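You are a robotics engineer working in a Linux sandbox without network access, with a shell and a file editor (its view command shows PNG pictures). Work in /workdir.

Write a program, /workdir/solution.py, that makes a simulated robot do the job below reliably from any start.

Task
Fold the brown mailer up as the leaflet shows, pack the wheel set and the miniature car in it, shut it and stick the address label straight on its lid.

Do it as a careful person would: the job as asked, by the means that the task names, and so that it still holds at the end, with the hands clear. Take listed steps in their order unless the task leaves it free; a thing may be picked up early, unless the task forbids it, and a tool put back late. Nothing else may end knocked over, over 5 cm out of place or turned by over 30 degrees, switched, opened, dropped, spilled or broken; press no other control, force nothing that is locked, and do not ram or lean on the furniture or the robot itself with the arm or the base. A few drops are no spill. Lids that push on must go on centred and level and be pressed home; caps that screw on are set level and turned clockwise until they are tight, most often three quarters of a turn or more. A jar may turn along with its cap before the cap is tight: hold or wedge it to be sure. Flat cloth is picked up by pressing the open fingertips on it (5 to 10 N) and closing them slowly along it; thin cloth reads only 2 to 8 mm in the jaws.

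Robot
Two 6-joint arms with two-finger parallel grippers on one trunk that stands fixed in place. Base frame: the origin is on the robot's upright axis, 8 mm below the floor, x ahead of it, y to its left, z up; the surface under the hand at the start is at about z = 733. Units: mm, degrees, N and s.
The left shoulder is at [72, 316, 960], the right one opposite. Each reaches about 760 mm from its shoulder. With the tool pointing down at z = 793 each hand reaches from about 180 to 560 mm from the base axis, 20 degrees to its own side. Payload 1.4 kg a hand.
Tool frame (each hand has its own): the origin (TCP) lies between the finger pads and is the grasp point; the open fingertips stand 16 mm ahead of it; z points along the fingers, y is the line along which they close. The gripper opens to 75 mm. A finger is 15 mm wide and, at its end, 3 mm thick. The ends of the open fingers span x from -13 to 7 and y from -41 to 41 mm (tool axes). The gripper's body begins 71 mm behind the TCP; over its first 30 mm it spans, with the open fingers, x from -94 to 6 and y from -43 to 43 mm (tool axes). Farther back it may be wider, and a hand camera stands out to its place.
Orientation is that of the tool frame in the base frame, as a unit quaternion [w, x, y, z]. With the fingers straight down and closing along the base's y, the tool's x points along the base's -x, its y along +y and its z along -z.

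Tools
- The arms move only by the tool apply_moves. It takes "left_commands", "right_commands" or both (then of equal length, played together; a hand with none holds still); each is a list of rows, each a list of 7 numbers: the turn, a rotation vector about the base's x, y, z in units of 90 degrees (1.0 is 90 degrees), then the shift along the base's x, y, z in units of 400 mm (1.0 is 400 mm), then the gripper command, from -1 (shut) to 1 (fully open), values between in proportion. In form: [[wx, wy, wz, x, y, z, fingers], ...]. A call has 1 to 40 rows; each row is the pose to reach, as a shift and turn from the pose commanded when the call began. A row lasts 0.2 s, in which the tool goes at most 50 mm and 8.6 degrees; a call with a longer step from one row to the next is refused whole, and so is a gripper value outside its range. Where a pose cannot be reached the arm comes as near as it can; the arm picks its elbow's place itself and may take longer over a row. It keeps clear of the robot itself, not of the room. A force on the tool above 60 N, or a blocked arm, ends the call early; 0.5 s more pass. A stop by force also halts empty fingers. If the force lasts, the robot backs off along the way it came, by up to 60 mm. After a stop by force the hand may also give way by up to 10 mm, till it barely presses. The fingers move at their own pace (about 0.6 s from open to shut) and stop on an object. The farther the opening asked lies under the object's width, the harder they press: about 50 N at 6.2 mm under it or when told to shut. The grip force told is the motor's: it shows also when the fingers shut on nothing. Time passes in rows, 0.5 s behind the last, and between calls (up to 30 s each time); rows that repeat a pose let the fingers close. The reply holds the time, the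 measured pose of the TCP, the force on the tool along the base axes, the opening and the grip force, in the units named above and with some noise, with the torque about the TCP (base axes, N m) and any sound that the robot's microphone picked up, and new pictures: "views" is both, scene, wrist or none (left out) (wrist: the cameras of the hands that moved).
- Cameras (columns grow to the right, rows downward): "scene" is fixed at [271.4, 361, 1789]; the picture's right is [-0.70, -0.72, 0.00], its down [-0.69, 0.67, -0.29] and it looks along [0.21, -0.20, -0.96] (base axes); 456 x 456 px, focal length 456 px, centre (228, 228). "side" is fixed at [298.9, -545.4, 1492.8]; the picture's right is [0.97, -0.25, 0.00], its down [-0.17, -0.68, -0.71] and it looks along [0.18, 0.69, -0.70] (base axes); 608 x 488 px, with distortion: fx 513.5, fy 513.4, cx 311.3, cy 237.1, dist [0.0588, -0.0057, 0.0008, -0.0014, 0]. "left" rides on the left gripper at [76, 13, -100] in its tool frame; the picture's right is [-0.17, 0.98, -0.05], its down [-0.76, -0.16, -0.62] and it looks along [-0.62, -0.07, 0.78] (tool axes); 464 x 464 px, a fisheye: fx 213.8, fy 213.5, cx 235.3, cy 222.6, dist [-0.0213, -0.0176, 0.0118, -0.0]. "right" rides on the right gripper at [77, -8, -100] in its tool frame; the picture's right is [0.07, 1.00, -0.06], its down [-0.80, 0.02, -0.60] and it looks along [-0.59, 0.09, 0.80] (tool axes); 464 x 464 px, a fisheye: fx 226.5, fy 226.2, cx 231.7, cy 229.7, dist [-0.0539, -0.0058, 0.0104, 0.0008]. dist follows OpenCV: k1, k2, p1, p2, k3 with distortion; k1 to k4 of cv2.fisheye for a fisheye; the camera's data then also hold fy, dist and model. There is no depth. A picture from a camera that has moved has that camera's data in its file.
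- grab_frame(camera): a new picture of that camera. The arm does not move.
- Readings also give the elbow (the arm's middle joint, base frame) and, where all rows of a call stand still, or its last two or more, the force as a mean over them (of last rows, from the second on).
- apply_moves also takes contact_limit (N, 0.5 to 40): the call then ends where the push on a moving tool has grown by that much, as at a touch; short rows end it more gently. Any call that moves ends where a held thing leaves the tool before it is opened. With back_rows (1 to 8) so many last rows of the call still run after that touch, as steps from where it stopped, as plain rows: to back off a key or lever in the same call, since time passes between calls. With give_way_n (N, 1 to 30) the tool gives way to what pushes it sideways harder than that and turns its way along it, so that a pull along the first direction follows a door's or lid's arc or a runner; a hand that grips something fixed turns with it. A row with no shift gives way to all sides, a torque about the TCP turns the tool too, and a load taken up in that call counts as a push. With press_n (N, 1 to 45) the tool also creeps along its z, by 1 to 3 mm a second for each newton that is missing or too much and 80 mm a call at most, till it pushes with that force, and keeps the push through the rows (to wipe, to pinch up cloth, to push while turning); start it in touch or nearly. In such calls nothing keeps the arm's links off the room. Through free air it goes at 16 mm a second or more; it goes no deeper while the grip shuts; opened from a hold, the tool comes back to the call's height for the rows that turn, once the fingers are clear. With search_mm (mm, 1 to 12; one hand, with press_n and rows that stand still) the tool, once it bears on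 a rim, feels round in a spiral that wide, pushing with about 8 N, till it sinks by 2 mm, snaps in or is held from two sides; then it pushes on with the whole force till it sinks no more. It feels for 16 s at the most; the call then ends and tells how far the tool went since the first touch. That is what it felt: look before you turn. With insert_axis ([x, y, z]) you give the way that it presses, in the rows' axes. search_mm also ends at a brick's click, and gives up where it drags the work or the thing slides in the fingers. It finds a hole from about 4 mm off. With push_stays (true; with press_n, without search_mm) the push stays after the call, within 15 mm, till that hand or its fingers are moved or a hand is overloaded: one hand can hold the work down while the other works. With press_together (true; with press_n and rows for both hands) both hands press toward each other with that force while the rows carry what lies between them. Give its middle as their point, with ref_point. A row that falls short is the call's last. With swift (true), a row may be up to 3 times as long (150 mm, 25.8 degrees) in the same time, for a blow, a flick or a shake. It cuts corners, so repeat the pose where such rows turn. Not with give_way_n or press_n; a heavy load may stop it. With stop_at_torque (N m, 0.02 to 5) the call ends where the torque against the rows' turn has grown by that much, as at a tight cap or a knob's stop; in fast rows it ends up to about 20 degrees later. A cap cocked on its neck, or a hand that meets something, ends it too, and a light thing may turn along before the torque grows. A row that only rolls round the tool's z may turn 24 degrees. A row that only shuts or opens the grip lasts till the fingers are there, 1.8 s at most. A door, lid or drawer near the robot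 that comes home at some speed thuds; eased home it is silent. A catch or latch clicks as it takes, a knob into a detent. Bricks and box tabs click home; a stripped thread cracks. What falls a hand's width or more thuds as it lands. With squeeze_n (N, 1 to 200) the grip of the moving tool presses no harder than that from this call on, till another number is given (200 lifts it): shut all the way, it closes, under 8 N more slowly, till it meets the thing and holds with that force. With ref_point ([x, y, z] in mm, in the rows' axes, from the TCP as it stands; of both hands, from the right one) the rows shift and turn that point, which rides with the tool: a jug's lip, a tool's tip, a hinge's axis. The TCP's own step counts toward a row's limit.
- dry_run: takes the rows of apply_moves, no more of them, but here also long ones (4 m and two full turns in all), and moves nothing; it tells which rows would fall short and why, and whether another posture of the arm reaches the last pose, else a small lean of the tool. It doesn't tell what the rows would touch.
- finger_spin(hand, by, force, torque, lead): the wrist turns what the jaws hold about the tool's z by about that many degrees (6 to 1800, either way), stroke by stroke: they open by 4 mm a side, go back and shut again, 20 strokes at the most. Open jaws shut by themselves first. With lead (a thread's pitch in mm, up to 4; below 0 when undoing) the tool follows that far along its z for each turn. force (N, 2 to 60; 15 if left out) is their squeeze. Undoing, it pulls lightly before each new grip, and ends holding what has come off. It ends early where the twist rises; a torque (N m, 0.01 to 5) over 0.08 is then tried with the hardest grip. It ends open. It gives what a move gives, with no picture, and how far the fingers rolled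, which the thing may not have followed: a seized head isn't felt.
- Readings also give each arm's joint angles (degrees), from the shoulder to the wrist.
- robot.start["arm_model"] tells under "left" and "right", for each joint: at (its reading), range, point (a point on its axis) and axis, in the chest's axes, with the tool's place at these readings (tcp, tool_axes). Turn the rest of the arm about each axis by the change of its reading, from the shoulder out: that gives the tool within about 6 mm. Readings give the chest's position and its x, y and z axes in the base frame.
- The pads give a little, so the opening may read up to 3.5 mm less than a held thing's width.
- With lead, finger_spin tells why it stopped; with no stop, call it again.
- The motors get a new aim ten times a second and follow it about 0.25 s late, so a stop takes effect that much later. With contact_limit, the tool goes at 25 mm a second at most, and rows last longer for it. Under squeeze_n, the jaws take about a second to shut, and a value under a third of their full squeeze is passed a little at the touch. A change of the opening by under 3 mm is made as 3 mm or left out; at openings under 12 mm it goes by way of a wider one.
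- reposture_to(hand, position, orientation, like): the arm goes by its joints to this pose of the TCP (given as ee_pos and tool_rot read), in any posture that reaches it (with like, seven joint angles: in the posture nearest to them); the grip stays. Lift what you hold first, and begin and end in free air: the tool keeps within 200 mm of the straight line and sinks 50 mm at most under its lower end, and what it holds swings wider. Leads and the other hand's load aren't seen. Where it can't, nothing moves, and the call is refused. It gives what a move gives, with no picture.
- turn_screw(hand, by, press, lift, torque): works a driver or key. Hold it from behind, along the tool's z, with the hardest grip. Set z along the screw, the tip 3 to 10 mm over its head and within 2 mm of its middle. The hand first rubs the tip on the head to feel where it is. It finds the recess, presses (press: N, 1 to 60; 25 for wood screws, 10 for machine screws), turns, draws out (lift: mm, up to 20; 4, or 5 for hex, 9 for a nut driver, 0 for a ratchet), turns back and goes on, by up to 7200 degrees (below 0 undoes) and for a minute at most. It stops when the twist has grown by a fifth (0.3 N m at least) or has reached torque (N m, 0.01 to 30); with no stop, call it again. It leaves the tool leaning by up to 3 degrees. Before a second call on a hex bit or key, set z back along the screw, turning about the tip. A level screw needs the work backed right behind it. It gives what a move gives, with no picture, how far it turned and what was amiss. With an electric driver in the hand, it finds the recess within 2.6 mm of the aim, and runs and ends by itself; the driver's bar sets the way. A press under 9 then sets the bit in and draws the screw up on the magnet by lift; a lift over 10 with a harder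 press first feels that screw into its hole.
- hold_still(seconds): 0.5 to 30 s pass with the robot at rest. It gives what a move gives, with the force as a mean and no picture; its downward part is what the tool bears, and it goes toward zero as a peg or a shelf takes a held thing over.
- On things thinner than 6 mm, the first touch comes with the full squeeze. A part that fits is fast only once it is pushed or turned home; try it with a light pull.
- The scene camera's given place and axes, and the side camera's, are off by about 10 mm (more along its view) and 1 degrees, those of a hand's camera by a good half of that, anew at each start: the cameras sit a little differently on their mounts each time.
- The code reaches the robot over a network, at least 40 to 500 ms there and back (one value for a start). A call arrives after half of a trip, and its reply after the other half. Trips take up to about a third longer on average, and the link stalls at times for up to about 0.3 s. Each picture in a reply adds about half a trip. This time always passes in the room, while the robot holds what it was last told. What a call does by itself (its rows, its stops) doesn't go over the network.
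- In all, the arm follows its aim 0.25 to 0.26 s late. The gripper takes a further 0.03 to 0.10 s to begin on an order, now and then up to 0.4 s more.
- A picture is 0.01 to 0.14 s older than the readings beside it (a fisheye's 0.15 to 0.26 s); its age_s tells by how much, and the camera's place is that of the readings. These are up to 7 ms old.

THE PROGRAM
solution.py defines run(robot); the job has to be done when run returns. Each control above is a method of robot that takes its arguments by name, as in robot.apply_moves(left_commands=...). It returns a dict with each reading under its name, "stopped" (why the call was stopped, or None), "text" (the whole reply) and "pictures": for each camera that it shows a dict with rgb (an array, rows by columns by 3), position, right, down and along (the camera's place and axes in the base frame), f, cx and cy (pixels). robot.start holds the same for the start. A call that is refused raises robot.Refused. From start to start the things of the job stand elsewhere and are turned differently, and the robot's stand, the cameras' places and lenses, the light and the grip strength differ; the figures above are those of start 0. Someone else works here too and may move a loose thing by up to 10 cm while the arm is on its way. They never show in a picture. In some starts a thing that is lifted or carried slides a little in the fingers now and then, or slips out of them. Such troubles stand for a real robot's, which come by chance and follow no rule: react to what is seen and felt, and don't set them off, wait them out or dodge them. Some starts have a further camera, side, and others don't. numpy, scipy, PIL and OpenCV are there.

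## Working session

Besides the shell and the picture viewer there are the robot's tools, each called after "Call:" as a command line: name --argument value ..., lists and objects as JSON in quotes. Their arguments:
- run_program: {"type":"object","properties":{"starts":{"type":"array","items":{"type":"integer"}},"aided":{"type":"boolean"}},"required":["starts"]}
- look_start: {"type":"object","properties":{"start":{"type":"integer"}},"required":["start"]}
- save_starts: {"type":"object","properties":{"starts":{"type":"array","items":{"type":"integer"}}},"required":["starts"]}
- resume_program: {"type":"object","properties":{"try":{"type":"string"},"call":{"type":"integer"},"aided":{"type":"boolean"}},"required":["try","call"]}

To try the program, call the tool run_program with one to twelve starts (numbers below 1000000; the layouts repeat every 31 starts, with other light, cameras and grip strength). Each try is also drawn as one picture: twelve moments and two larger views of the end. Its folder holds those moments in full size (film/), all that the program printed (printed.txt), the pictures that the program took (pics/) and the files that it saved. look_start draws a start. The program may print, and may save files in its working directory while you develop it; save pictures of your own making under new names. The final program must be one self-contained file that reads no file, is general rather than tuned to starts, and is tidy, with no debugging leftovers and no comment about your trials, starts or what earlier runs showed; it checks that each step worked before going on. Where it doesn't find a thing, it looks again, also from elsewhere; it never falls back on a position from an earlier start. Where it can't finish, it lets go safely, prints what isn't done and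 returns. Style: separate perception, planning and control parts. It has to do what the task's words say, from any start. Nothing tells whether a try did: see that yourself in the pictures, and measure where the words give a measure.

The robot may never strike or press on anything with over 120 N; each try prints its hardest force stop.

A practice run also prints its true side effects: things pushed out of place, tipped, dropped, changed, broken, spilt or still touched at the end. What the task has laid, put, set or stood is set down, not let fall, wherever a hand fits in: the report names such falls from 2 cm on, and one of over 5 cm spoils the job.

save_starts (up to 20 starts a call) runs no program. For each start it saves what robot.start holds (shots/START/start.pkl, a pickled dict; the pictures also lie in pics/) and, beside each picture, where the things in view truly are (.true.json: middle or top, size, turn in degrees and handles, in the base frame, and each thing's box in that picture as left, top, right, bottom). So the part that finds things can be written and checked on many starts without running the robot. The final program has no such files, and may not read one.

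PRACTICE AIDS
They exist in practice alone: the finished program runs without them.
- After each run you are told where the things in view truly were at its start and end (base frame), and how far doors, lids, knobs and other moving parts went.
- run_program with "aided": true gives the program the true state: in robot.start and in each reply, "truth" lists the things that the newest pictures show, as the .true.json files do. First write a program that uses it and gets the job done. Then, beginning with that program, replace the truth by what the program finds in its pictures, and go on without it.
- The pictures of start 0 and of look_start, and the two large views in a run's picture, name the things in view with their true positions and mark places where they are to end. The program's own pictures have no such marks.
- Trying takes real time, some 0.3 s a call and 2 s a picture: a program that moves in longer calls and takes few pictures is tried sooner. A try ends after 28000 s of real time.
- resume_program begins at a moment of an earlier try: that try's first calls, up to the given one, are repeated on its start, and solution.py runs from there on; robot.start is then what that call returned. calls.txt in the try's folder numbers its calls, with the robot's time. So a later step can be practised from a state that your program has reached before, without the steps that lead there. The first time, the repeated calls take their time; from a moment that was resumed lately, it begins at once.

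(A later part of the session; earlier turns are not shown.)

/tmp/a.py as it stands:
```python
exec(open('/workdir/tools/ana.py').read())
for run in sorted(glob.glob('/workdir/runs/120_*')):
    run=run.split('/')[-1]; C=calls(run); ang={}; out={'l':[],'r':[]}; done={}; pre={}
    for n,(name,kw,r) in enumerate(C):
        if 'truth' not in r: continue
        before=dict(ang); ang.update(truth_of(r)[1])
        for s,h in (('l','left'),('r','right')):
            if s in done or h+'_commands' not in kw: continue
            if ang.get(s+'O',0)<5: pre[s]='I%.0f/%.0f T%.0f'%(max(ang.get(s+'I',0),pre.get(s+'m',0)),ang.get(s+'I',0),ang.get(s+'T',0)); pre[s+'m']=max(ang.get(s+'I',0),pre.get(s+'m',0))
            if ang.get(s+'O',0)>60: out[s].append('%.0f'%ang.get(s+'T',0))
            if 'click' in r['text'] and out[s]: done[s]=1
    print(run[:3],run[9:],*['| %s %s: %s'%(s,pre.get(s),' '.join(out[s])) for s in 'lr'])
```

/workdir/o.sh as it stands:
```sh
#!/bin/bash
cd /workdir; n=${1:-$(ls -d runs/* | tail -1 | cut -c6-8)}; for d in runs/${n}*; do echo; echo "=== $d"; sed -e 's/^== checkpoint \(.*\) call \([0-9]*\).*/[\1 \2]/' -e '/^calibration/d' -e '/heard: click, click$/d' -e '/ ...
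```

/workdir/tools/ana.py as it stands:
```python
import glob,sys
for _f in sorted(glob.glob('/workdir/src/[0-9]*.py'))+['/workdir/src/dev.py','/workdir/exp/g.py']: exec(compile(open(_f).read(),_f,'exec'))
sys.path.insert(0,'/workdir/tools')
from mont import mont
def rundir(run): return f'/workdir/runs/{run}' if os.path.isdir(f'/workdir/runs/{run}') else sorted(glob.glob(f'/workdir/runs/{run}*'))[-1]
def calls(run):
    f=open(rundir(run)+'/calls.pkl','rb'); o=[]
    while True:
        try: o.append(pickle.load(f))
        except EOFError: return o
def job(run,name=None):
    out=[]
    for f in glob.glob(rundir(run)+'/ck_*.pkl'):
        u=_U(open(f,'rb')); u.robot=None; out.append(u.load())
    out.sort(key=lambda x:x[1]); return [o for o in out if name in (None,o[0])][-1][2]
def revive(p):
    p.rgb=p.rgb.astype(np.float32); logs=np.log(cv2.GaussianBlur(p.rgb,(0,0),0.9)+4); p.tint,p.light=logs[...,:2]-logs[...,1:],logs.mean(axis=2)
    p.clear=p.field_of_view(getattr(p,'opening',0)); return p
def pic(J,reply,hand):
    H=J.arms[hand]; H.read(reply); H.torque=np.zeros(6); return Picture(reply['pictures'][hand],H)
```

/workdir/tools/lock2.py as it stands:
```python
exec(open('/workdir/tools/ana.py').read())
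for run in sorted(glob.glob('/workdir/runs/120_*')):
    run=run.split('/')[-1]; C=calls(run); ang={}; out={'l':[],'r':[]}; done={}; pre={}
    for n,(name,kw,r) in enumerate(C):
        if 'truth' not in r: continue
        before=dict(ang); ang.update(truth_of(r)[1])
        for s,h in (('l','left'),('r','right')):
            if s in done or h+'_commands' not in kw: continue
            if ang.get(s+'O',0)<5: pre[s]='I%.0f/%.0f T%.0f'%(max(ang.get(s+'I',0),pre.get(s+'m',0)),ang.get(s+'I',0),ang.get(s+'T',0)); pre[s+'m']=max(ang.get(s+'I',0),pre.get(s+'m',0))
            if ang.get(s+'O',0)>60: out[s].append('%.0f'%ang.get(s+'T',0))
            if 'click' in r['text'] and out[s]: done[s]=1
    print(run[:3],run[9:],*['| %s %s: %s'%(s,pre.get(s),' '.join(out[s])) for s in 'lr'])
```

Call:
run_program --starts '[155,156,157,159,160,161,168,181]' --aided true

```text
start 155: the program ran to its end; ended at 1289 s after 523 calls; force stops 0; side effects: none; picture: runs/120_start155/film.png
truly, at the start (base frame, mm): brown mailer middle [445.0, 130.0, 734.0], turned 115.0 degrees; wheel set middle [459.0, 433.0, 742.0], turned 173.0 degrees; brown mailer inside top [441.0, 128.0, 736.0], turned 115.0 degrees; miniature car middle [298.0, 484.0, 743.0], turned -175.0 degrees; address label middle [509.0, -213.0, 808.0], turned -112.0 degrees; brown mailer tuck flap middle [220.0, 25.0, 734.0], turned to -0.0 degrees (shut 90.0, open 0.0); brown mailer lid middle [292.0, 59.0, 734.0], turned to -0.0 degrees (shut 90.0, open 0.0); brown mailer left lid wing middle [334.0, -32.0, 734.0], turned to 0.0 degrees (shut 90.0, open 0.0); brown mailer back wall middle [368.0, 94.0, 734.0], turned to -0.0 degrees (shut 90.0, open 0.0); brown mailer left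 back ear middle [415.0, -4.0, 734.0], turned to 0.0 degrees (shut 90.0, open 0.0); brown mailer right lid wing middle [250.0, 150.0, 734.0], turned to 0.0 degrees (shut 90.0, open 0.0); brown mailer right back ear middle [323.0, 193.0, 734.0], turned to 0.0 degrees (shut 90.0, open 0.0); brown mailer right inner wall middle [365.0, 302.0, 734.0], turned to 0.0 degrees (shut 90.0, open 0.0); brown mailer left outer wall middle [495.0, 21.0, 734.0], turned to -0.0 degrees (shut 90.0, open 0.0); brown mailer right wall top middle [379.0, 270.0, 734.0], turned to 0.0 degrees (shut 90.0, open 0.0); brown mailer left wall top middle [510.0, -10.0, 734.0], turned to 0.0 degrees (shut 90.0, open 0.0)
truly, at the end (base frame, mm): brown mailer middle [409.0, 93.0, 734.0], turned -91.0 degrees; wheel set middle [406.0, 72.0, 745.0], turned 179.0 degrees; brown mailer inside top [413.0, 93.0, 736.0], turned -91.0 degrees; miniature car middle [402.0, 130.0, 746.0], turned 177.0 degrees; address label middle [407.0, 92.0, 796.0], turned -90.0 degrees; lemon jelly jar middle [531.0, -552.0, 765.0], turned -47.0 degrees; cherry jelly jar middle [549.0, -635.0, 765.0], turned -81.0 degrees; brown mailer left wall top middle [410.0, 179.0, 797.0], turned to 89.4 degrees (shut 90.0, open 0.0); brown mailer left front ear middle [380.0, 179.0, 764.0], turned to 89.5 degrees (shut 90.0, open 0.0); brown mailer left outer wall middle [410.0, 182.0, 766.0], turned to 89.6 degrees (shut 90.0, open 0.0); brown mailer left inner wall middle [410.0, 175.0, 766.0], turned to 89.9 degrees (shut 90.0, open 0.0); brown mailer left lid wing middle [411.0, 169.0, 772.0], turned to 93.0 degrees (shut 90.0, open 0.0); brown mailer left back ear middle [439.0, 178.0, 764.0], turned to 89.5 degrees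 (shut 90.0, open 0.0)
truly, parts that move: brown mailer tuck flap turns from 90 (shut) to 0 (open) degrees: -0 at the start, -55.6 to 118.7 on the way, 88.2 at the end; brown mailer lid turns from 90 (shut) to 0 (open) degrees: -0 at the start, -24.8 to 91.5 on the way, 91.4 at the end; brown mailer left lid wing turns from 90 (shut) to 0 (open) degrees: 0 at the start, -4.5 to 162.1 on the way, 93 at the end; brown mailer back wall turns from 90 (shut) to 0 (open) degrees: -0 at the start, -0.1 to 153.8 on the way, 91.1 at the end; brown mailer left back ear turns from 90 (shut) to 0 (open) degrees: 0 at the start, -54.2 to 166.8 on the way, 89.5 at the end; brown mailer right lid wing turns from 90 (shut) to 0 (open) degrees: 0 at the start, 0 to 161.4 on the way, 94.1 at the end; brown mailer right back ear turns from 90 (shut) to 0 (open) degrees: 0 at the start, -54.2 to 166 on the way, 89.9 at the end; brown mailer right inner wall turns from 90 (shut) to 0 (open) degrees: 0 at the start, -0.3 to 109.4 on the way, 89.1 at the end

start 156: the program ran to its end; ended at 1425 s after 535 calls; force stops 0; side effects: none; picture: runs/120_start156/film.png
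truly, at the start (base frame, mm): brown mailer middle [363.0, 183.0, 727.0], turned 138.0 degrees; wheel set middle [241.0, 414.0, 734.0], turned 87.0 degrees; brown mailer inside top [360.0, 180.0, 729.0], turned 138.0 degrees; miniature car middle [379.0, 397.0, 735.0], turned -36.0 degrees; address label middle [514.0, -137.0, 801.0], turned -84.0 degrees; brown mailer lid middle [249.0, 59.0, 727.0], turned to -0.0 degrees (shut 90.0, open 0.0); brown mailer back wall middle [305.0, 121.0, 727.0], turned to -0.0 degrees (shut 90.0, open 0.0); brown mailer tuck flap middle [195.0, 0.0, 727.0], turned to -0.0 degrees (shut 90.0, open 0.0); brown mailer left lid wing middle [323.0, -9.0, 727.0], turned to 0.0 degrees (shut 90.0, open 0.0); brown mailer right lid wing middle [175.0, 127.0, 727.0], turned to 0.0 degrees (shut 90.0, open 0.0); brown mailer left back ear middle [386.0, 48.0, 727.0], turned to 0.0 degrees (shut 90.0, open 0.0); brown mailer right back ear middle [226.0, 195.0, 727.0], turned to 0.0 degrees (shut 90.0, open 0.0); brown mailer right inner wall middle [223.0, 311.0, 727.0], turned to 0.0 degrees (shut 90.0, open 0.0); brown mailer right front ear middle [339.0, 318.0, 727.0], turned to -0.0 degrees (shut 90.0, open 0.0); brown mailer right wall top middle [248.0, 288.0, 727.0], turned to 0.0 degrees (shut 90.0, open 0.0); brown mailer left outer wall middle [451.0, 102.0, 727.0], turned to -0.0 degrees (shut 90.0, open 0.0)
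truly, at the end (base frame, mm): brown mailer middle [401.0, 111.0, 727.0], turned -91.0 degrees; wheel set middle [394.0, 88.0, 737.0], turned -3.0 degrees; brown mailer inside top [405.0, 111.0, 729.0], turned -91.0 degrees; miniature car middle [396.0, 146.0, 738.0], turned -3.0 degrees; address label middle [397.0, 111.0, 789.0], turned -91.0 degrees; lemon jelly jar middle [389.0, -557.0, 758.0], turned -49.0 degrees; cherry jelly jar middle [404.0, -641.0, 758.0], turned -83.0 degrees; grape jelly jar middle [478.0, -542.0, 758.0], turned -100.0 degrees; mint jelly jar middle [492.0, -626.0, 758.0], turned -32.0 degrees; brown mailer left wall top middle [402.0, 196.0, 790.0], turned to 90.3 degrees (shut 90.0, open 0.0); brown mailer left front ear middle [372.0, 196.0, 758.0], turned to 89.5 degrees (shut 90.0, open 0.0); brown mailer left outer wall middle [402.0, 199.0, 759.0], turned to 89.6 degrees (shut 90.0, open 0.0); brown mailer left inner wall middle [402.0, 192.0, 759.0], turned to 89.1 degrees (shut 90.0, open 0.0); brown mailer left lid wing middle [403.0, 186.0, 765.0], turned to 94.1 degrees (shut 90.0, open 0.0); brown mailer left back ear middle [432.0, 195.0, 757.0], turned to 89.5 degrees (shut 90.0, open 0.0); jelly jar lid middle [570.0, -547.0, 732.0], turned -80.0 degrees
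truly, parts that move: brown mailer lid turns from 90 (shut) to 0 (open) degrees: -0 at the start, -22.4 to 91.5 on the way, 91.4 at the end; brown mailer back wall turns from 90 (shut) to 0 (open) degrees: -0 at the start, -0 to 153.5 on the way, 91.1 at the end; brown mailer tuck flap turns from 90 (shut) to 0 (open) degrees: -0 at the start, -56.3 to 117.6 on the way, 88.2 at the end; brown mailer left lid wing turns from 90 (shut) to 0 (open) degrees: 0 at the start, -4.8 to 161.7 on the way, 94.1 at the end; brown mailer right lid wing turns from 90 (shut) to 0 (open) degrees: 0 at the start, 0 to 161.5 on the way, 94.2 at the end; brown mailer left back ear turns from 90 (shut) to 0 (open) degrees: 0 at the start, -53.3 to 169 on the way, 89.5 at the end; brown mailer right back ear turns from 90 (shut) to 0 (open) degrees: 0 at the start, -53.3 to 168.4 on the way, 90 at the end; brown mailer right inner wall turns from 90 (shut) to 0 (open) degrees: 0 at the start, 0 to 110.4 on the way, 89.5 at the end

start 157: the program ran to its end; ended at 1338 s after 538 calls; force stops 0; side effects: none; picture: runs/120_start157/film.png
truly, at the start (base frame, mm): brown mailer middle [394.0, 108.0, 736.0], turned -122.0 degrees; wheel set middle [490.0, 399.0, 744.0], turned -89.0 degrees; brown mailer inside top [397.0, 106.0, 737.0], turned -122.0 degrees; miniature car middle [362.0, 407.0, 744.0], turned 138.0 degrees; address label middle [482.0, -283.0, 809.0], turned -48.0 degrees; brown mailer right wall top middle [312.0, -23.0, 736.0], turned to 0.0 degrees (shut 90.0, open 0.0); brown mailer right inner wall middle [293.0, -52.0, 736.0], turned to 0.0 degrees (shut 90.0, open 0.0); brown mailer right outer wall middle [330.0, 6.0, 736.0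], turned to -0.0 degrees (shut 90.0, open 0.0); brown mailer right front ear middle [265.0, 60.0, 736.0], turned to -0.0 degrees (shut 90.0, open 0.0); brown mailer right back ear middle [407.0, -29.0, 736.0], turned to 0.0 degrees (shut 90.0, open 0.0); brown mailer front wall middle [322.0, 153.0, 736.0], turned to 0.0 degrees (shut 90.0, open 0.0); brown mailer left front ear middle [381.0, 244.0, 736.0], turned to -0.0 degrees (shut 90.0, open 0.0); brown mailer back wall middle [466.0, 63.0, 736.0], turned to -0.0 degrees (shut 90.0, open 0.0); brown mailer right lid wing middle [483.0, -67.0, 736.0], turned to 0.0 degrees (shut 90.0, open 0.0); brown mailer left outer wall middle [458.0, 209.0, 736.0], turned to -0.0 degrees (shut 90.0, open 0.0); brown mailer left wall top middle [476.0, 239.0, 736.0], turned to 0.0 degrees (shut 90.0, open 0.0)
truly, at the end (base frame, mm): brown mailer middle [438.0, 140.0, 736.0], turned -82.0 degrees; wheel set middle [438.0, 119.0, 747.0], turned 8.0 degrees; brown mailer inside top [442.0, 141.0, 737.0], turned -82.0 degrees; miniature car middle [426.0, 176.0, 747.0], turned -172.0 degrees; address label middle [437.0, 140.0, 798.0], turned -82.0 degrees; lemon jelly jar middle [394.0, -555.0, 766.0], turned -39.0 degrees; cherry jelly jar middle [444.0, -616.0, 766.0], turned -86.0 degrees; grape jelly jar middle [514.0, -460.0, 766.0], turned -75.0 degrees; mint jelly jar middle [533.0, -606.0, 766.0], turned -35.0 degrees; brown mailer left wall top middle [426.0, 225.0, 799.0], turned to 89.2 degrees (shut 90.0, open 0.0); brown mailer left front ear middle [396.0, 220.0, 766.0], turned to 89.5 degrees (shut 90.0, open 0.0); brown mailer left outer wall middle [426.0, 228.0, 767.0], turned to 89.6 degrees (shut 90.0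, open 0.0); brown mailer left inner wall middle [427.0, 221.0, 768.0], turned to 90.2 degrees (shut 90.0, open 0.0); brown mailer left lid wing middle [429.0, 215.0, 773.0], turned to 94.7 degrees (shut 90.0, open 0.0); brown mailer left back ear middle [455.0, 229.0, 765.0], turned to 89.5 degrees (shut 90.0, open 0.0); peach jelly jar middle [590.0, -393.0, 766.0], turned -76.0 degrees
truly, parts that move: brown mailer right wall top turns from 90 (shut) to 0 (open) degrees: 0 at the start, 0 to 97.8 on the way, 90.7 at the end; brown mailer right inner wall turns from 90 (shut) to 0 (open) degrees: 0 at the start, -0.3 to 109.2 on the way, 88.6 at the end; brown mailer right outer wall turns from 90 (shut) to 0 (open) degrees: -0 at the start, -0.1 to 90.6 on the way, 89.6 at the end; brown mailer right front ear turns from 90 (shut) to 0 (open) degrees: -0 at the start, -72.2 to 172 on the way, 89.9 at the end; brown mailer right back ear turns from 90 (shut) to 0 (open) degrees: 0 at the start, -51.4 to 168.3 on the way, 89.9 at the end; brown mailer front wall turns from 90 (shut) to 0 (open) degrees: 0 at the start, 0 to 159.3 on the way, 89.3 at the end; brown mailer left front ear turns from 90 (shut) to 0 (open) degrees: -0 at the start, -72.2 to 171.9 on the way, 89.5 at the end; brown mailer back wall turns from 90 (shut) to 0 (open) degrees: -0 at the start, -0 to 153 on the way, 91.1 at the end

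start 159: the program ran to its end; ended at 1248 s after 528 calls; force stops 0; side effects: none; picture: runs/120_start159/film.png
truly, at the start (base frame, mm): brown mailer middle [443.0, -83.0, 720.0], turned 84.0 degrees; wheel set middle [380.0, 141.0, 727.0], turned -25.0 degrees; brown mailer inside top [439.0, -83.0, 722.0], turned 84.0 degrees; miniature car middle [541.0, 326.0, 728.0], turned 157.0 degrees; address label middle [382.0, -356.0, 794.0], turned -125.0 degrees; brown mailer left back ear middle [348.0, -182.0, 720.0], turned to 0.0 degrees (shut 90.0, open 0.0); brown mailer left lid wing middle [264.0, -165.0, 720.0], turned to 0.0 degrees (shut 90.0, open 0.0); brown mailer left outer wall middle [430.0, -203.0, 720.0], turned to -0.0 degrees (shut 90.0, open 0.0); brown mailer left wall top middle [426.0, -237.0, 720.0], turned to 0.0 degrees (shut 90.0, open 0.0); brown mailer left inner wall middle [422.0, -271.0, 720.0], turned to 0.0 degrees (shut 90.0, open 0.0); brown mailer back wall middle [358.0, -74.0, 720.0], turned to -0.0 degrees (shut 90.0, open 0.0); label feeder middle [417.0, -381.0, 756.0], turned -125.0 degrees; brown mailer lid middle [275.0, -65.0, 720.0], turned to -0.0 degrees (shut 90.0, open 0.0); brown mailer left front ear middle [514.0, -200.0, 720.0], turned to -0.0 degrees (shut 90.0, open 0.0); brown mailer tuck flap middle [196.0, -56.0, 720.0], turned to -0.0 degrees (shut 90.0, open 0.0); brown mailer right lid wing middle [286.0, 35.0, 720.0], turned to 0.0 degrees (shut 90.0, open 0.0)
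truly, at the end (base frame, mm): brown mailer middle [420.0, 91.0, 720.0], turned -90.0 degrees; wheel set middle [419.0, 72.0, 730.0], turned 0.0 degrees; brown mailer inside top [424.0, 91.0, 722.0], turned -90.0 degrees; miniature car middle [413.0, 127.0, 731.0], turned 179.0 degrees; address label middle [421.0, 92.0, 783.0], turned -90.0 degrees; label feeder middle [417.0, -381.0, 756.0], turned -125.0 degrees; lemon jelly jar middle [280.0, -738.0, 751.0], turned -107.0 degrees; grape jelly jar middle [421.0, -659.0, 751.0], turned -60.0 degrees; cherry jelly jar middle [336.0, -785.0, 751.0], turned -94.0 degrees; peach jelly jar middle [557.0, -603.0, 751.0], turned -62.0 degrees; mint jelly jar middle [426.0, -787.0, 751.0], turned -43.0 degrees; brown mailer left wall top middle [420.0, 177.0, 783.0], turned to 89.1 degrees (shut 90.0, open 0.0); crate cover middle [60.0, 833.0, 797.0], its own corners [[-199.0, 532.0, 799.0], [300.0, 532.0, 798.0], [319.0, 1132.0, 798.0], [-181.0, 1132.0, 798.0]], 100% lying open; brown mailer left front ear middle [390.0, 177.0, 751.0], turned to 89.5 degrees (shut 90.0, open 0.0); brown mailer left outer wall middle [420.0, 180.0, 752.0], turned to 89.6 degrees (shut 90.0, open 0.0); brown mailer left inner wall middle [420.0, 173.0, 752.0], turned to 90.3 degrees (shut 90.0, open 0.0)
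truly, parts that move: brown mailer left back ear turns from 90 (shut) to 0 (open) degrees: 0 at the start, -54 to 166.4 on the way, 89.5 at the end; brown mailer left lid wing turns from 90 (shut) to 0 (open) degrees: 0 at the start, -6.8 to 162.4 on the way, 94.2 at the end; brown mailer left outer wall turns from 90 (shut) to 0 (open) degrees: -0 at the start, -0.1 to 90.7 on the way, 89.6 at the end; brown mailer left wall top turns from 90 (shut) to 0 (open) degrees: 0 at the start, -0.2 to 91.7 on the way, 89.1 at the end; brown mailer left inner wall turns from 90 (shut) to 0 (open) degrees: 0 at the start, 0 to 121.2 on the way, 90.3 at the end; brown mailer back wall turns from 90 (shut) to 0 (open) degrees: -0 at the start, -0.3 to 153.7 on the way, 91.1 at the end; brown mailer lid turns from 90 (shut) to 0 (open) degrees: -0 at the start, -24.8 to 91.5 on the way, 91.4 at the end; brown mailer left front ear turns from 90 (shut) to 0 (open) degrees: -0 at the start, -72.3 to 172 on the way, 89.5 at the end

start 160: the program ran to its end; ended at 1402 s after 530 calls; force stops 0; side effects: none; picture: runs/120_start160/film.png
truly, at the start (base frame, mm): brown mailer middle [388.0, 44.0, 722.0], turned -102.0 degrees; wheel set middle [570.0, 194.0, 730.0], turned -36.0 degrees; brown mailer inside top [392.0, 44.0, 723.0], turned -102.0 degrees; miniature car middle [314.0, 295.0, 730.0], turned -91.0 degrees; address label middle [550.0, -240.0, 796.0], turned -88.0 degrees; brown mailer right front ear middle [284.0, -45.0, 722.0], turned to -0.0 degrees (shut 90.0, open 0.0); brown mailer right wall top middle [356.0, -107.0, 722.0], turned to 0.0 degrees (shut 90.0, open 0.0); brown mailer right inner wall middle [349.0, -141.0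, 722.0], turned to 0.0 degrees (shut 90.0, open 0.0); brown mailer right outer wall middle [363.0, -73.0, 722.0], turned to -0.0 degrees (shut 90.0, open 0.0); brown mailer left front ear middle [329.0, 168.0, 722.0], turned to -0.0 degrees (shut 90.0, open 0.0); brown mailer left inner wall middle [427.0, 229.0, 722.0], turned to 0.0 degrees (shut 90.0, open 0.0); brown mailer left wall top middle [420.0, 196.0, 722.0], turned to 0.0 degrees (shut 90.0, open 0.0); brown mailer front wall middle [305.0, 62.0, 722.0], turned to 0.0 degrees (shut 90.0, open 0.0); brown mailer left outer wall middle [413.0, 162.0, 722.0], turned to -0.0 degrees (shut 90.0, open 0.0); brown mailer right back ear middle [447.0, -79.0, 722.0], turned to 0.0 degrees (shut 90.0, open 0.0); brown mailer left back ear middle [492.0, 133.0, 722.0], turned to 0.0 degrees (shut 90.0, open 0.0)
truly, at the end (base frame, mm): brown mailer middle [426.0, 90.0, 722.0], turned -92.0 degrees; wheel set middle [420.0, 69.0, 733.0], turned -2.0 degrees; brown mailer inside top [430.0, 90.0, 723.0], turned -92.0 degrees; miniature car middle [423.0, 127.0, 733.0], turned -2.0 degrees; address label middle [425.0, 91.0, 784.0], turned -91.0 degrees; lemon jelly jar middle [348.0, -677.0, 752.0], turned -58.0 degrees; grape jelly jar middle [438.0, -675.0, 752.0], turned -109.0 degrees; cherry jelly jar middle [351.0, -762.0, 752.0], turned -92.0 degrees; mint jelly jar middle [440.0, -760.0, 752.0], turned -41.0 degrees; brown mailer left wall top middle [428.0, 176.0, 785.0], turned to 90.9 degrees (shut 90.0, open 0.0); brown mailer left front ear middle [398.0, 176.0, 752.0], turned to 89.5 degrees (shut 90.0, open 0.0); brown mailer left outer wall middle [428.0, 179.0, 754.0], turned to 89.6 degrees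 (shut 90.0, open 0.0); brown mailer left inner wall middle [428.0, 172.0, 754.0], turned to 88.4 degrees (shut 90.0, open 0.0); brown mailer left lid wing middle [429.0, 166.0, 760.0], turned to 94.0 degrees (shut 90.0, open 0.0)
truly, parts that move: brown mailer right front ear turns from 90 (shut) to 0 (open) degrees: -0 at the start, -70.2 to 172 on the way, 89.6 at the end; brown mailer right wall top turns from 90 (shut) to 0 (open) degrees: 0 at the start, 0 to 98.1 on the way, 93.7 at the end; brown mailer right inner wall turns from 90 (shut) to 0 (open) degrees: 0 at the start, -0.1 to 109.9 on the way, 85.7 at the end; brown mailer right outer wall turns from 90 (shut) to 0 (open) degrees: -0 at the start, -0.1 to 90.6 on the way, 89.6 at the end; brown mailer left front ear turns from 90 (shut) to 0 (open) degrees: -0 at the start, -70.2 to 171.9 on the way, 89.5 at the end; brown mailer left inner wall turns from 90 (shut) to 0 (open) degrees: 0 at the start, 0 to 122.7 on the way, 88.4 at the end; brown mailer left wall top turns from 90 (shut) to 0 (open) degrees: 0 at the start, 0 to 92.3 on the way, 90.9 at the end; brown mailer front wall turns from 90 (shut) to 0 (open) degrees: 0 at the start, 0 to 158.7 on the way, 89.3 at the end

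start 161: the program ran to its end; ended at 1489 s after 573 calls; force stops 0; side effects: none; picture: runs/120_start161/film.png
truly, at the start (base frame, mm): brown mailer middle [502.0, -43.0, 728.0], turned 12.0 degrees; wheel set middle [430.0, 364.0, 735.0], turned -134.0 degrees; brown mailer inside top [502.0, -39.0, 729.0], turned 12.0 degrees; miniature car middle [316.0, 298.0, 736.0], turned -117.0 degrees; address label middle [560.0, -313.0, 801.0], turned -107.0 degrees; brown mailer tuck flap middle [452.0, 200.0, 728.0], turned to -0.0 degrees (shut 90.0, open 0.0); brown mailer left lid wing middle [370.0, 102.0, 728.0], turned to 0.0 degrees (shut 90.0, open 0.0); brown mailer lid middle [468.0, 122.0, 728.0], turned to -0.0 degrees (shut 90.0, open 0.0); lemon jelly jar middle [430.0, -716.0, 758.0], turned -55.0 degrees; brown mailer left back ear middle [379.0, 17.0, 728.0], turned to 0.0 degrees (shut 90.0, open 0.0); brown mailer right lid wing middle [566.0, 143.0, 728.0], turned to 0.0 degrees (shut 90.0, open 0.0); brown mailer back wall middle [485.0, 40.0, 728.0], turned to -0.0 degrees (shut 90.0, open 0.0); peach jelly jar middle [591.0, -597.0, 758.0], turned -19.0 degrees; grape jelly jar middle [520.0, -710.0, 758.0], turned -106.0 degrees; label feeder middle [601.0, -326.0, 764.0], turned -107.0 degrees; brown mailer right back ear middle [592.0, 61.0, 728.0], turned to 0.0 degrees (shut 90.0, open 0.0)
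truly, at the end (base frame, mm): brown mailer middle [414.0, 86.0, 728.0], turned -92.0 degrees; wheel set middle [410.0, 68.0, 738.0], turned 178.0 degrees; brown mailer inside top [418.0, 86.0, 729.0], turned -92.0 degrees; miniature car middle [406.0, 124.0, 739.0], turned 177.0 degrees; address label middle [417.0, 84.0, 790.0], turned -91.0 degrees; lemon jelly jar middle [430.0, -716.0, 758.0], turned -55.0 degrees; crate cover middle [26.0, 789.0, 805.0], its own corners [[-207.0, 468.0, 807.0], [291.0, 509.0, 805.0], [259.0, 1108.0, 805.0], [-239.0, 1067.0, 805.0]], 100% lying open; brown mailer left wall top middle [416.0, 172.0, 790.0], turned to 92.4 degrees (shut 90.0, open 0.0); brown mailer left front ear middle [386.0, 172.0, 758.0], turned to 89.5 degrees (shut 90.0, open 0.0); cherry jelly jar middle [436.0, -801.0, 758.0], turned -89.0 degrees; brown mailer left outer wall middle [416.0, 175.0, 759.0], turned to 89.6 degrees (shut 90.0, open 0.0); peach jelly jar middle [591.0, -597.0, 758.0], turned -19.0 degrees; brown mailer left inner wall middle [416.0, 168.0, 759.0], turned to 87.0 degrees (shut 90.0, open 0.0); brown mailer left lid wing middle [417.0, 162.0, 765.0], turned to 93.6 degrees (shut 90.0, open 0.0)
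truly, parts that move: brown mailer tuck flap turns from 90 (shut) to 0 (open) degrees: -0 at the start, -54.9 to 119.3 on the way, 88.1 at the end; brown mailer left lid wing turns from 90 (shut) to 0 (open) degrees: 0 at the start, -7.5 to 161.6 on the way, 93.6 at the end; brown mailer lid turns from 90 (shut) to 0 (open) degrees: -0 at the start, -27.4 to 91.5 on the way, 91.4 at the end; brown mailer left back ear turns from 90 (shut) to 0 (open) degrees: 0 at the start, -56 to 167.3 on the way, 89.5 at the end; brown mailer right lid wing turns from 90 (shut) to 0 (open) degrees: 0 at the start, 0 to 162.1 on the way, 93.9 at the end; brown mailer back wall turns from 90 (shut) to 0 (open) degrees: -0 at the start, -0 to 154.3 on the way, 91.1 at the end; brown mailer right back ear turns from 90 (shut) to 0 (open) degrees: 0 at the start, -56 to 171.1 on the way, 89.5 at the end; brown mailer left front ear turns from 90 (shut) to 0 (open) degrees: -0 at the start, -73.9 to 172 on the way, 89.5 at the end

start 168: the program ran to its end; ended at 1327 s after 545 calls; force stops 0; side effects: none; picture: runs/120_start168/film.png
truly, at the start (base frame, mm): brown mailer middle [559.0, 182.0, 733.0], turned 76.0 degrees; wheel set middle [706.0, 406.0, 740.0], turned -8.0 degrees; brown mailer inside top [555.0, 183.0, 734.0], turned 76.0 degrees; miniature car middle [394.0, 456.0, 740.0], turned 45.0 degrees; address label middle [549.0, -189.0, 806.0], turned -86.0 degrees; brown mailer left lid wing middle [371.0, 125.0, 733.0], turned to 0.0 degrees (shut 90.0, open 0.0); brown mailer tuck flap middle [318.0, 241.0, 733.0], turned to -0.0 degrees (shut 90.0, open 0.0); brown mailer left back ear middle [452.0, 97.0, 733.0], turned to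 0.0 degrees (shut 90.0, open 0.0); brown mailer lid middle [395.0, 222.0, 733.0], turned to -0.0 degrees (shut 90.0, open 0.0); brown mailer left inner wall middle [514.0, -2.0, 733.0], turned to 0.0 degrees (shut 90.0, open 0.0); brown mailer right lid wing middle [419.0, 319.0, 733.0], turned to 0.0 degrees (shut 90.0, open 0.0); brown mailer left wall top middle [522.0, 32.0, 733.0], turned to 0.0 degrees (shut 90.0, open 0.0); brown mailer left outer wall middle [531.0, 66.0, 733.0], turned to -0.0 degrees (shut 90.0, open 0.0); brown mailer back wall middle [476.0, 202.0, 733.0], turned to -0.0 degrees (shut 90.0, open 0.0); brown mailer right back ear middle [503.0, 307.0, 733.0], turned to 0.0 degrees (shut 90.0, open 0.0); brown mailer left front ear middle [614.0, 57.0, 733.0], turned to -0.0 degrees (shut 90.0, open 0.0)
truly, at the end (base frame, mm): brown mailer middle [415.0, 125.0, 733.0], turned -88.0 degrees; wheel set middle [412.0, 106.0, 743.0], turned 1.0 degrees; brown mailer inside top [419.0, 125.0, 734.0], turned -88.0 degrees; miniature car middle [415.0, 160.0, 743.0], turned 1.0 degrees; address label middle [414.0, 125.0, 795.0], turned -88.0 degrees; lemon jelly jar middle [500.0, -501.0, 763.0], turned -66.0 degrees; brown mailer left wall top middle [412.0, 210.0, 796.0], turned to 90.2 degrees (shut 90.0, open 0.0); brown mailer left front ear middle [382.0, 209.0, 763.0], turned to 89.5 degrees (shut 90.0, open 0.0); cherry jelly jar middle [571.0, -582.0, 763.0], turned -83.0 degrees; brown mailer left outer wall middle [412.0, 214.0, 764.0], turned to 89.6 degrees (shut 90.0, open 0.0); brown mailer left inner wall middle [413.0, 207.0, 765.0], turned to 89.2 degrees (shut 90.0, open 0.0); brown mailer left lid wing middle [414.0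, 201.0, 770.0], turned to 94.1 degrees (shut 90.0, open 0.0); brown mailer left back ear middle [442.0, 211.0, 762.0], turned to 89.5 degrees (shut 90.0, open 0.0)
truly, parts that move: brown mailer left lid wing turns from 90 (shut) to 0 (open) degrees: 0 at the start, -6 to 161.9 on the way, 94.1 at the end; brown mailer tuck flap turns from 90 (shut) to 0 (open) degrees: -0 at the start, -55 to 115.9 on the way, 88.1 at the end; brown mailer left back ear turns from 90 (shut) to 0 (open) degrees: 0 at the start, -61 to 165.2 on the way, 89.5 at the end; brown mailer lid turns from 90 (shut) to 0 (open) degrees: -0 at the start, -24.1 to 91.5 on the way, 91.5 at the end; brown mailer left inner wall turns from 90 (shut) to 0 (open) degrees: 0 at the start, 0 to 109.4 on the way, 89.2 at the end; brown mailer right lid wing turns from 90 (shut) to 0 (open) degrees: 0 at the start, 0 to 154.7 on the way, 90.2 at the end; brown mailer left wall top turns from 90 (shut) to 0 (open) degrees: 0 at the start, 0 to 98 on the way, 90.2 at the end; brown mailer left outer wall turns from 90 (shut) to 0 (open) degrees: -0 at the start, -0.2 to 90.5 on the way, 89.6 at the end

start 181: the program ran to its end; ended at 1317 s after 527 calls; force stops 0; side effects: none; picture: runs/120_start181/film.png
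truly, at the start (base frame, mm): brown mailer middle [497.0, 304.0, 719.0], turned 127.0 degrees; wheel set middle [420.0, 551.0, 726.0], turned 60.0 degrees; brown mailer inside top [493.0, 301.0, 720.0], turned 127.0 degrees; miniature car middle [322.0, 513.0, 727.0], turned -117.0 degrees; address label middle [648.0, -175.0, 793.0], turned -115.0 degrees; brown mailer tuck flap middle [298.0, 155.0, 719.0], turned to -0.0 degrees (shut 90.0, open 0.0); brown mailer left lid wing middle [422.0, 122.0, 719.0], turned to 0.0 degrees (shut 90.0, open 0.0); brown mailer right back ear middle [365.0, 340.0, 719.0], turned to 0.0 degrees (shut 90.0, open 0.0); brown mailer right lid wing middle [302.0, 282.0, 719.0], turned to 0.0 degrees (shut 90.0, open 0.0); brown mailer lid middle [362.0, 202.0, 719.0], turned to -0.0 degrees (shut 90.0, open 0.0); brown mailer right wall top middle [403.0, 427.0, 719.0], turned to 0.0 degrees (shut 90.0, open 0.0); brown mailer right outer wall middle [424.0, 400.0, 719.0], turned to -0.0 degrees (shut 90.0, open 0.0); brown mailer right inner wall middle [383.0, 455.0, 719.0], turned to 0.0 degrees (shut 90.0, open 0.0); brown mailer back wall middle [428.0, 252.0, 719.0], turned to -0.0 degrees (shut 90.0, open 0.0); brown mailer left back ear middle [495.0, 167.0, 719.0], turned to 0.0 degrees (shut 90.0, open 0.0); brown mailer right front ear middle [498.0, 441.0, 719.0], turned to -0.0 degrees (shut 90.0, open 0.0)
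truly, at the end (base frame, mm): brown mailer middle [434.0, 93.0, 719.0], turned -91.0 degrees; wheel set middle [431.0, 71.0, 729.0], turned -2.0 degrees; brown mailer inside top [438.0, 93.0, 720.0], turned -91.0 degrees; miniature car middle [429.0, 128.0, 730.0], turned 177.0 degrees; address label middle [436.0, 91.0, 781.0], turned -91.0 degrees; lemon jelly jar middle [591.0, -501.0, 749.0], turned -46.0 degrees; brown mailer left wall top middle [435.0, 178.0, 782.0], turned to 90.1 degrees (shut 90.0, open 0.0); brown mailer left front ear middle [405.0, 178.0, 749.0], turned to 89.5 degrees (shut 90.0, open 0.0); brown mailer left outer wall middle [435.0, 181.0, 751.0], turned to 89.6 degrees (shut 90.0, open 0.0); cherry jelly jar middle [610.0, -584.0, 749.0], turned -80.0 degrees; brown mailer left inner wall middle [435.0, 174.0, 751.0], turned to 89.3 degrees (shut 90.0, open 0.0); brown mailer left lid wing middle [436.0, 169.0, 756.0], turned to 92.8 degrees (shut 90.0, open 0.0)
truly, parts that move: brown mailer tuck flap turns from 90 (shut) to 0 (open) degrees: -0 at the start, -56.2 to 114.2 on the way, 88.1 at the end; brown mailer left lid wing turns from 90 (shut) to 0 (open) degrees: 0 at the start, -6.8 to 161.6 on the way, 92.8 at the end; brown mailer right back ear turns from 90 (shut) to 0 (open) degrees: 0 at the start, -55.9 to 169.6 on the way, 89.7 at the end; brown mailer right lid wing turns from 90 (shut) to 0 (open) degrees: 0 at the start, 0 to 162.5 on the way, 94.6 at the end; brown mailer lid turns from 90 (shut) to 0 (open) degrees: -0 at the start, -21.2 to 91.5 on the way, 91.5 at the end; brown mailer right wall top turns from 90 (shut) to 0 (open) degrees: 0 at the start, 0 to 98.1 on the way, 91.9 at the end; brown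 mailer right outer wall turns from 90 (shut) to 0 (open) degrees: -0 at the start, -0.1 to 90.6 on the way, 89.6 at the end; brown mailer right inner wall turns from 90 (shut) to 0 (open) degrees: 0 at the start, -0.4 to 109.1 on the way, 87.4 at the end
```

```bash
cd /workdir && ./o.sh | grep -v '^label r\|l\[-15 \|r\[42 -71'; sed -i 's/11\[34689\]_/120_/' /tmp/a.py; cp /tmp/a.py tools/lock2.py; python3 /tmp/a.py
```

```text
=== runs/120_start155
table [178. 550.2 738.3] 12 468.0 feeder [538. -222.8] -111 stations 410,60,0:6 410,100,-90:8 410,40,-100:5 410,40,-100:1 420,100,-80:5 400,100,-90:3
[survey 20][slide_blank 83]
 #93 l[0 242 10] e[-3 -18 -6] F[-2 5 -28] w15 flap=12
 #106 r[-45 -72 25] e[-6 11 -11] F[0 0 -35] w44 F=4
 #107 r[-45 -79 11] e[-6 36 -8] F[1 -7 -27] w0 
[prise_edges 124][back_wall 158][front_wall 182]
 #224 fit 0.78 [-1 0 0] rfe=97(101)
[right_ears 224][left_ears 272][left_wall 292]
 #312 r[85 30 34] e[-1 -4 -10] F[4 -2 5] w11 rI=108
[right_wall 321][pack 366][crease_lid 419]
#440 stopped in row 1 (left hand): the held thing left the tool
[shut 455]
label l [1.1 -5.2 0. ] 0.87
[stick_label 473]
label l [1.1 -0.8 0.4] 1.00
[smooth_label 517]
=== runs/120_start156
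table [41.8 530.9 730.9] 14 488.0 feeder [562.7 -123.7] -84 stations 390,120,10:18 410,-120,-90:6 410,-60,-90:8 410,40,-90:0 380,-60,-100:3 400,120,-9
[survey 20][slide_blank 89]
#96 left hand out of reach (row 8: meet the robot's body; short by 9.0 mm and 2.0 degrees)
 #105 l[0 245 10] e[1 -10 0] F[-1 0 -3] w73 moved[2 -16 0] t0
 #106 l[0 253 94] e[13 -17 0] F[1 1 2] w73 
 #119 r[-45 -72 25] e[-11 2 -2] F[2 0 -35] w69 F=40
 #124 fit 0.83 [3 2 0] F=12(16)
[prise_edges 124][back_wall 158]
#163 left hand out of reach (row 8: meet the robot's body; short by 4.0 mm and 1.0 degrees)
[front_wall 185]
#186 left hand out of reach (row 1: meet the robot's body; short by 5.0 mm and 1.0 degrees)
[right_ears 229]
#250 left hand out of reach (row 8: meet the robot's body; short by 9.0 mm and 2.0 degrees)
 #258 l[-192 0 96] e[14 1 -5] F[-1 -2 1] w75 
 #276 fit 0.73 [1 -1 0] lfe=96(101)
[left_ears 282]
 #297 l[-76 30 20] e[-2 -9 -11] F[0 0 -28] w28 
[left_wall 301][right_wall 333][pack 378][crease_lid 431]
#453 stopped in row 3 (left hand): the held thing left the tool
[shut 467]
label l [3. 0.3 -0.4] 0.83
[stick_label 485]
label l [-0. -2.2 0.4] 1.00
[smooth_label 529]
=== runs/120_start157
table [180.3 593.3 736.3] 7 488.0 feeder [501.1 -255.3] -42 stations 410,40,0:2 440,100,-90:6 440,100,-90:5 400,80,-100:1 420,80,-80:5 430,160,-80:7
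[survey 20]
 #53 fit 0.63 [4 -2 1]
[slide_blank 81][prise_edges 109][back_wall 143][front_wall 168][right_ears 210]
 #233 l[-50 40 16] e[1 11 9] F[1 1 -1] w0 B=69 lbe=167
[left_ears 249][left_wall 292]
 #314 r[85 30 20] e[-10 0 -2] F[2 -1 0] w25 rI=66
 #319 r[85 30 30] e[-7 0 -3] F[-1 0 0] w19 rT=82 rI=86 moved[0 0 0] t3
 #320 r[85 30 32] e[-7 0 -4] F[-2 0 1] w18 rT=80 rI=89 moved[0 0 0] t3
 #321 r[85 30 34] e[-4 -2 -7] F[2 -2 2] w12 rT=70 rI=107 moved[0 0 -1] t3
[right_wall 340][pack 385][crease_lid 438]
[shut 470]
label l [1.9 -7.5 0.8] 0.83
[stick_label 488]
label l [0. -0.4 0. ] 1.00
[smooth_label 532]
=== runs/120_start159
table [223.1 445.6 722.5] 0 460.0 feeder [407.1 -380.4] -126 stations 420,40,10:1 450,60,-90:0 450,60,-90:1 450,60,-90:0 440,0,-90:0 410,100,-90:2
[survey 20]
 #34 wheel [607. 398.] 10 [79. 46.] err [-6.5 0.9] -1
[slide_blank 80]
 #103 r[-45 -72 25] e[-4 12 -9] F[2 0 -37] w54 F=4
 #104 r[-45 -79 11] e[-3 30 -8] F[0 -6 -29] w15 
 #116 r[-45 -72 25] e[-5 4 -6] F[-3 -2 -37] w58 F=41 moved[0 6 0] t0
[prise_edges 121][back_wall 155]
[front_wall 179][right_ears 221][left_ears 260]
#274 stopped in row 4 (left hand): the held thing left the tool
[left_wall 293]
 #314 r[85 30 34] e[-4 1 -4] F[0 -2 3] w13 rI=103 moved[0 0 0] t3
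[right_wall 330][pack 375][crease_lid 428]
[shut 460]
label l [0.7 -8.6 0.4] 0.87
[stick_label 478]
label l [0. 2.2 0. ] 1.00
[smooth_label 522]
=== runs/120_start160
table [197.6 469.6 723.4] 1 480.0 feeder [577. -241.4] -87 stations 400,20,10:1 420,80,-90:3 420,-20,-90:1 420,-20,-90:0 390,-60,-100:3 410,100,-90:3
[survey 20][slide_blank 81]
 #92 l[0 245 10] e[-1 11 4] F[-1 -2 -8] w74 flap=12
 #104 r[-45 -72 25] e[-5 13 -13] F[-2 -2 -38] w45 F=4
 #105 r[-45 -79 11] e[-5 37 -9] F[0 -8 -25] w0 
#116 right hand out of reach (row 1: meet the robot's body; short by 4.0 mm and 1.0 degrees)
[prise_edges 126][back_wall 160]
[front_wall 184][right_ears 226][left_ears 265][left_wall 294]
 #312 fit 0.80 [2 -2 0] rI=23(17)
 #323 r[85 30 34] e[-6 0 -3] F[1 -1 3] w14 rI=101 moved[0 0 0] t3
[right_wall 332][pack 377][crease_lid 430]
[shut 462]
label l [-1.8 -7.2 -0.7] 0.88
[stick_label 480]
label l [0.4 0.4 0.7] 1.00
[smooth_label 524]
=== runs/120_start161
table [245.4 424.1 728.5] 4 480.0 feeder [606.3 -324.9] -108 stations 420,40,10:1 440,20,-90:0 440,20,-90:0 440,20,-90:0 440,20,-90:1 410,100,-90:3
[survey 20]
 #132 fit 0.65 [-5 3 -1]
[slide_blank 157][prise_edges 185][back_wall 219][front_wall 244]
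 #276 r[50 40 16] e[-4 10 8] F[-1 1 0] w0 rbe=171
 #281 r[94 -17 16] e[15 -13 -5] F[-4 2 -1] w0 rfe=55
[right_ears 286][left_ears 325][left_wall 352]
 #361 fit 0.84 [1 -1 0] rI=24(18)
 #371 r[85 30 32] e[-5 0 -3] F[0 -1 2] w16 rT=75 rI=96 moved[0 0 0] t3
 #372 r[85 30 34] e[-4 0 -5] F[0 -1 2] w14 rI=99 moved[0 0 0] t3
[right_wall 381][pack 417][crease_lid 470]
[shut 502]
label l [2.6 -6. -1.1] 0.87
label l [-1.1 -3.4 -0.4] 0.87
[stick_label 523]
label l [2.3 4.9 0. ] 1.00
[smooth_label 567]
=== runs/120_start168
table [273.8 612.9 732.4] 8 492.0 feeder [589.9 -197.3] -87 stations 440,80,0:16 440,120,-90:6 440,0,-90:0 440,0,-90:1 420,100,-80:6 420,120,-90:5
[survey 20]
 #64 fit 0.64 [4 2 1]
[slide_blank 113][prise_edges 141][back_wall 175]
[front_wall 199][right_ears 241]
 #264 l[-176 0 25] e[11 -1 -12] F[-3 -2 -36] w31 
 #265 l[-182 0 12] e[28 -2 -9] F[-8 1 -27] w0 
[left_ears 302][left_wall 322]
 #343 r[76 30 20] e[7 -11 -11] F[0 1 -28] w28 
[right_wall 347][pack 392][crease_lid 445]
[shut 477]
label l [2.2 -7.5 -0.4] 0.90
[stick_label 495]
label l [0. 0.7 0. ] 1.00
[smooth_label 539]
=== runs/120_start181
table [206.5 588.3 718.9] 14 468.0 feeder [674.9 -195.3] -117 stations 430,60,10:2 490,-100,-100:5 440,0,-90:0 440,0,-90:0 440,0,-90:2 420,100,-90:3
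[survey 22]
 #85 fit 0.71 [-4 0 -1]
[slide_blank 118][prise_edges 146][back_wall 180]
[front_wall 204][right_ears 246][left_ears 294][left_wall 314]
 #334 r[76 30 20] e[0 -11 -10] F[1 0 -25] w28 
[right_wall 338][pack 374][crease_lid 427]
[shut 459]
label l [0.8 -9.8 -0.4] 0.85
[stick_label 477]
label l [2.2 3.8 0. ] 1.00
[smooth_label 521]
120 155 | l I41/18 T-0: 52 90 84 79 70 91 | r I36/16 T1: 52 97 95 89 84 79 76 72 71 70 69 71 90
120 156 | l I41/18 T1: 55 98 87 71 90 | r I44/18 T1: 36 93 84 71 69 70 90
120 157 | l I40/18 T0: 53 46 44 43 43 46 50 52 52 52 47 52 49 44 63 62 61 62 57 60 69 60 81 81 76 69 68 69 90 | r I32/15 T0: 54 98 96 94 92 88 85 82 80 70 70 69 70 70 70 70 76 75 70 69 72 82
120 159 | l I43/17 T0: 52 61 61 61 56 58 58 70 60 76 76 74 70 70 68 69 85 | r I40/18 T0: 55 98 95 90 86 81 78 73 72 72 70 70 70 70 70 70 74 73 69 90
120 160 | l I40/18 T0: 40 47 54 58 57 59 70 62 89 84 78 70 69 70 90 | r I40/17 T0: 54 98 95 91 87 83 81 77 74 72 72 70 94
120 161 | l I43/18 T1: 53 97 93 89 85 82 80 76 75 74 71 71 94 | r I42/18 T0: 50 98 93 90 87 83 81 79 75 73 71 72 94
120 168 | l I41/19 T0: 52 98 94 81 71 91 | r I40/17 T1: 55 98 95 86 70 70 77 78 91
120 181 | l I44/18 T0: 46 95 87 78 70 90 | r I43/17 T0: 47 98 88 81 70 79 82
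```

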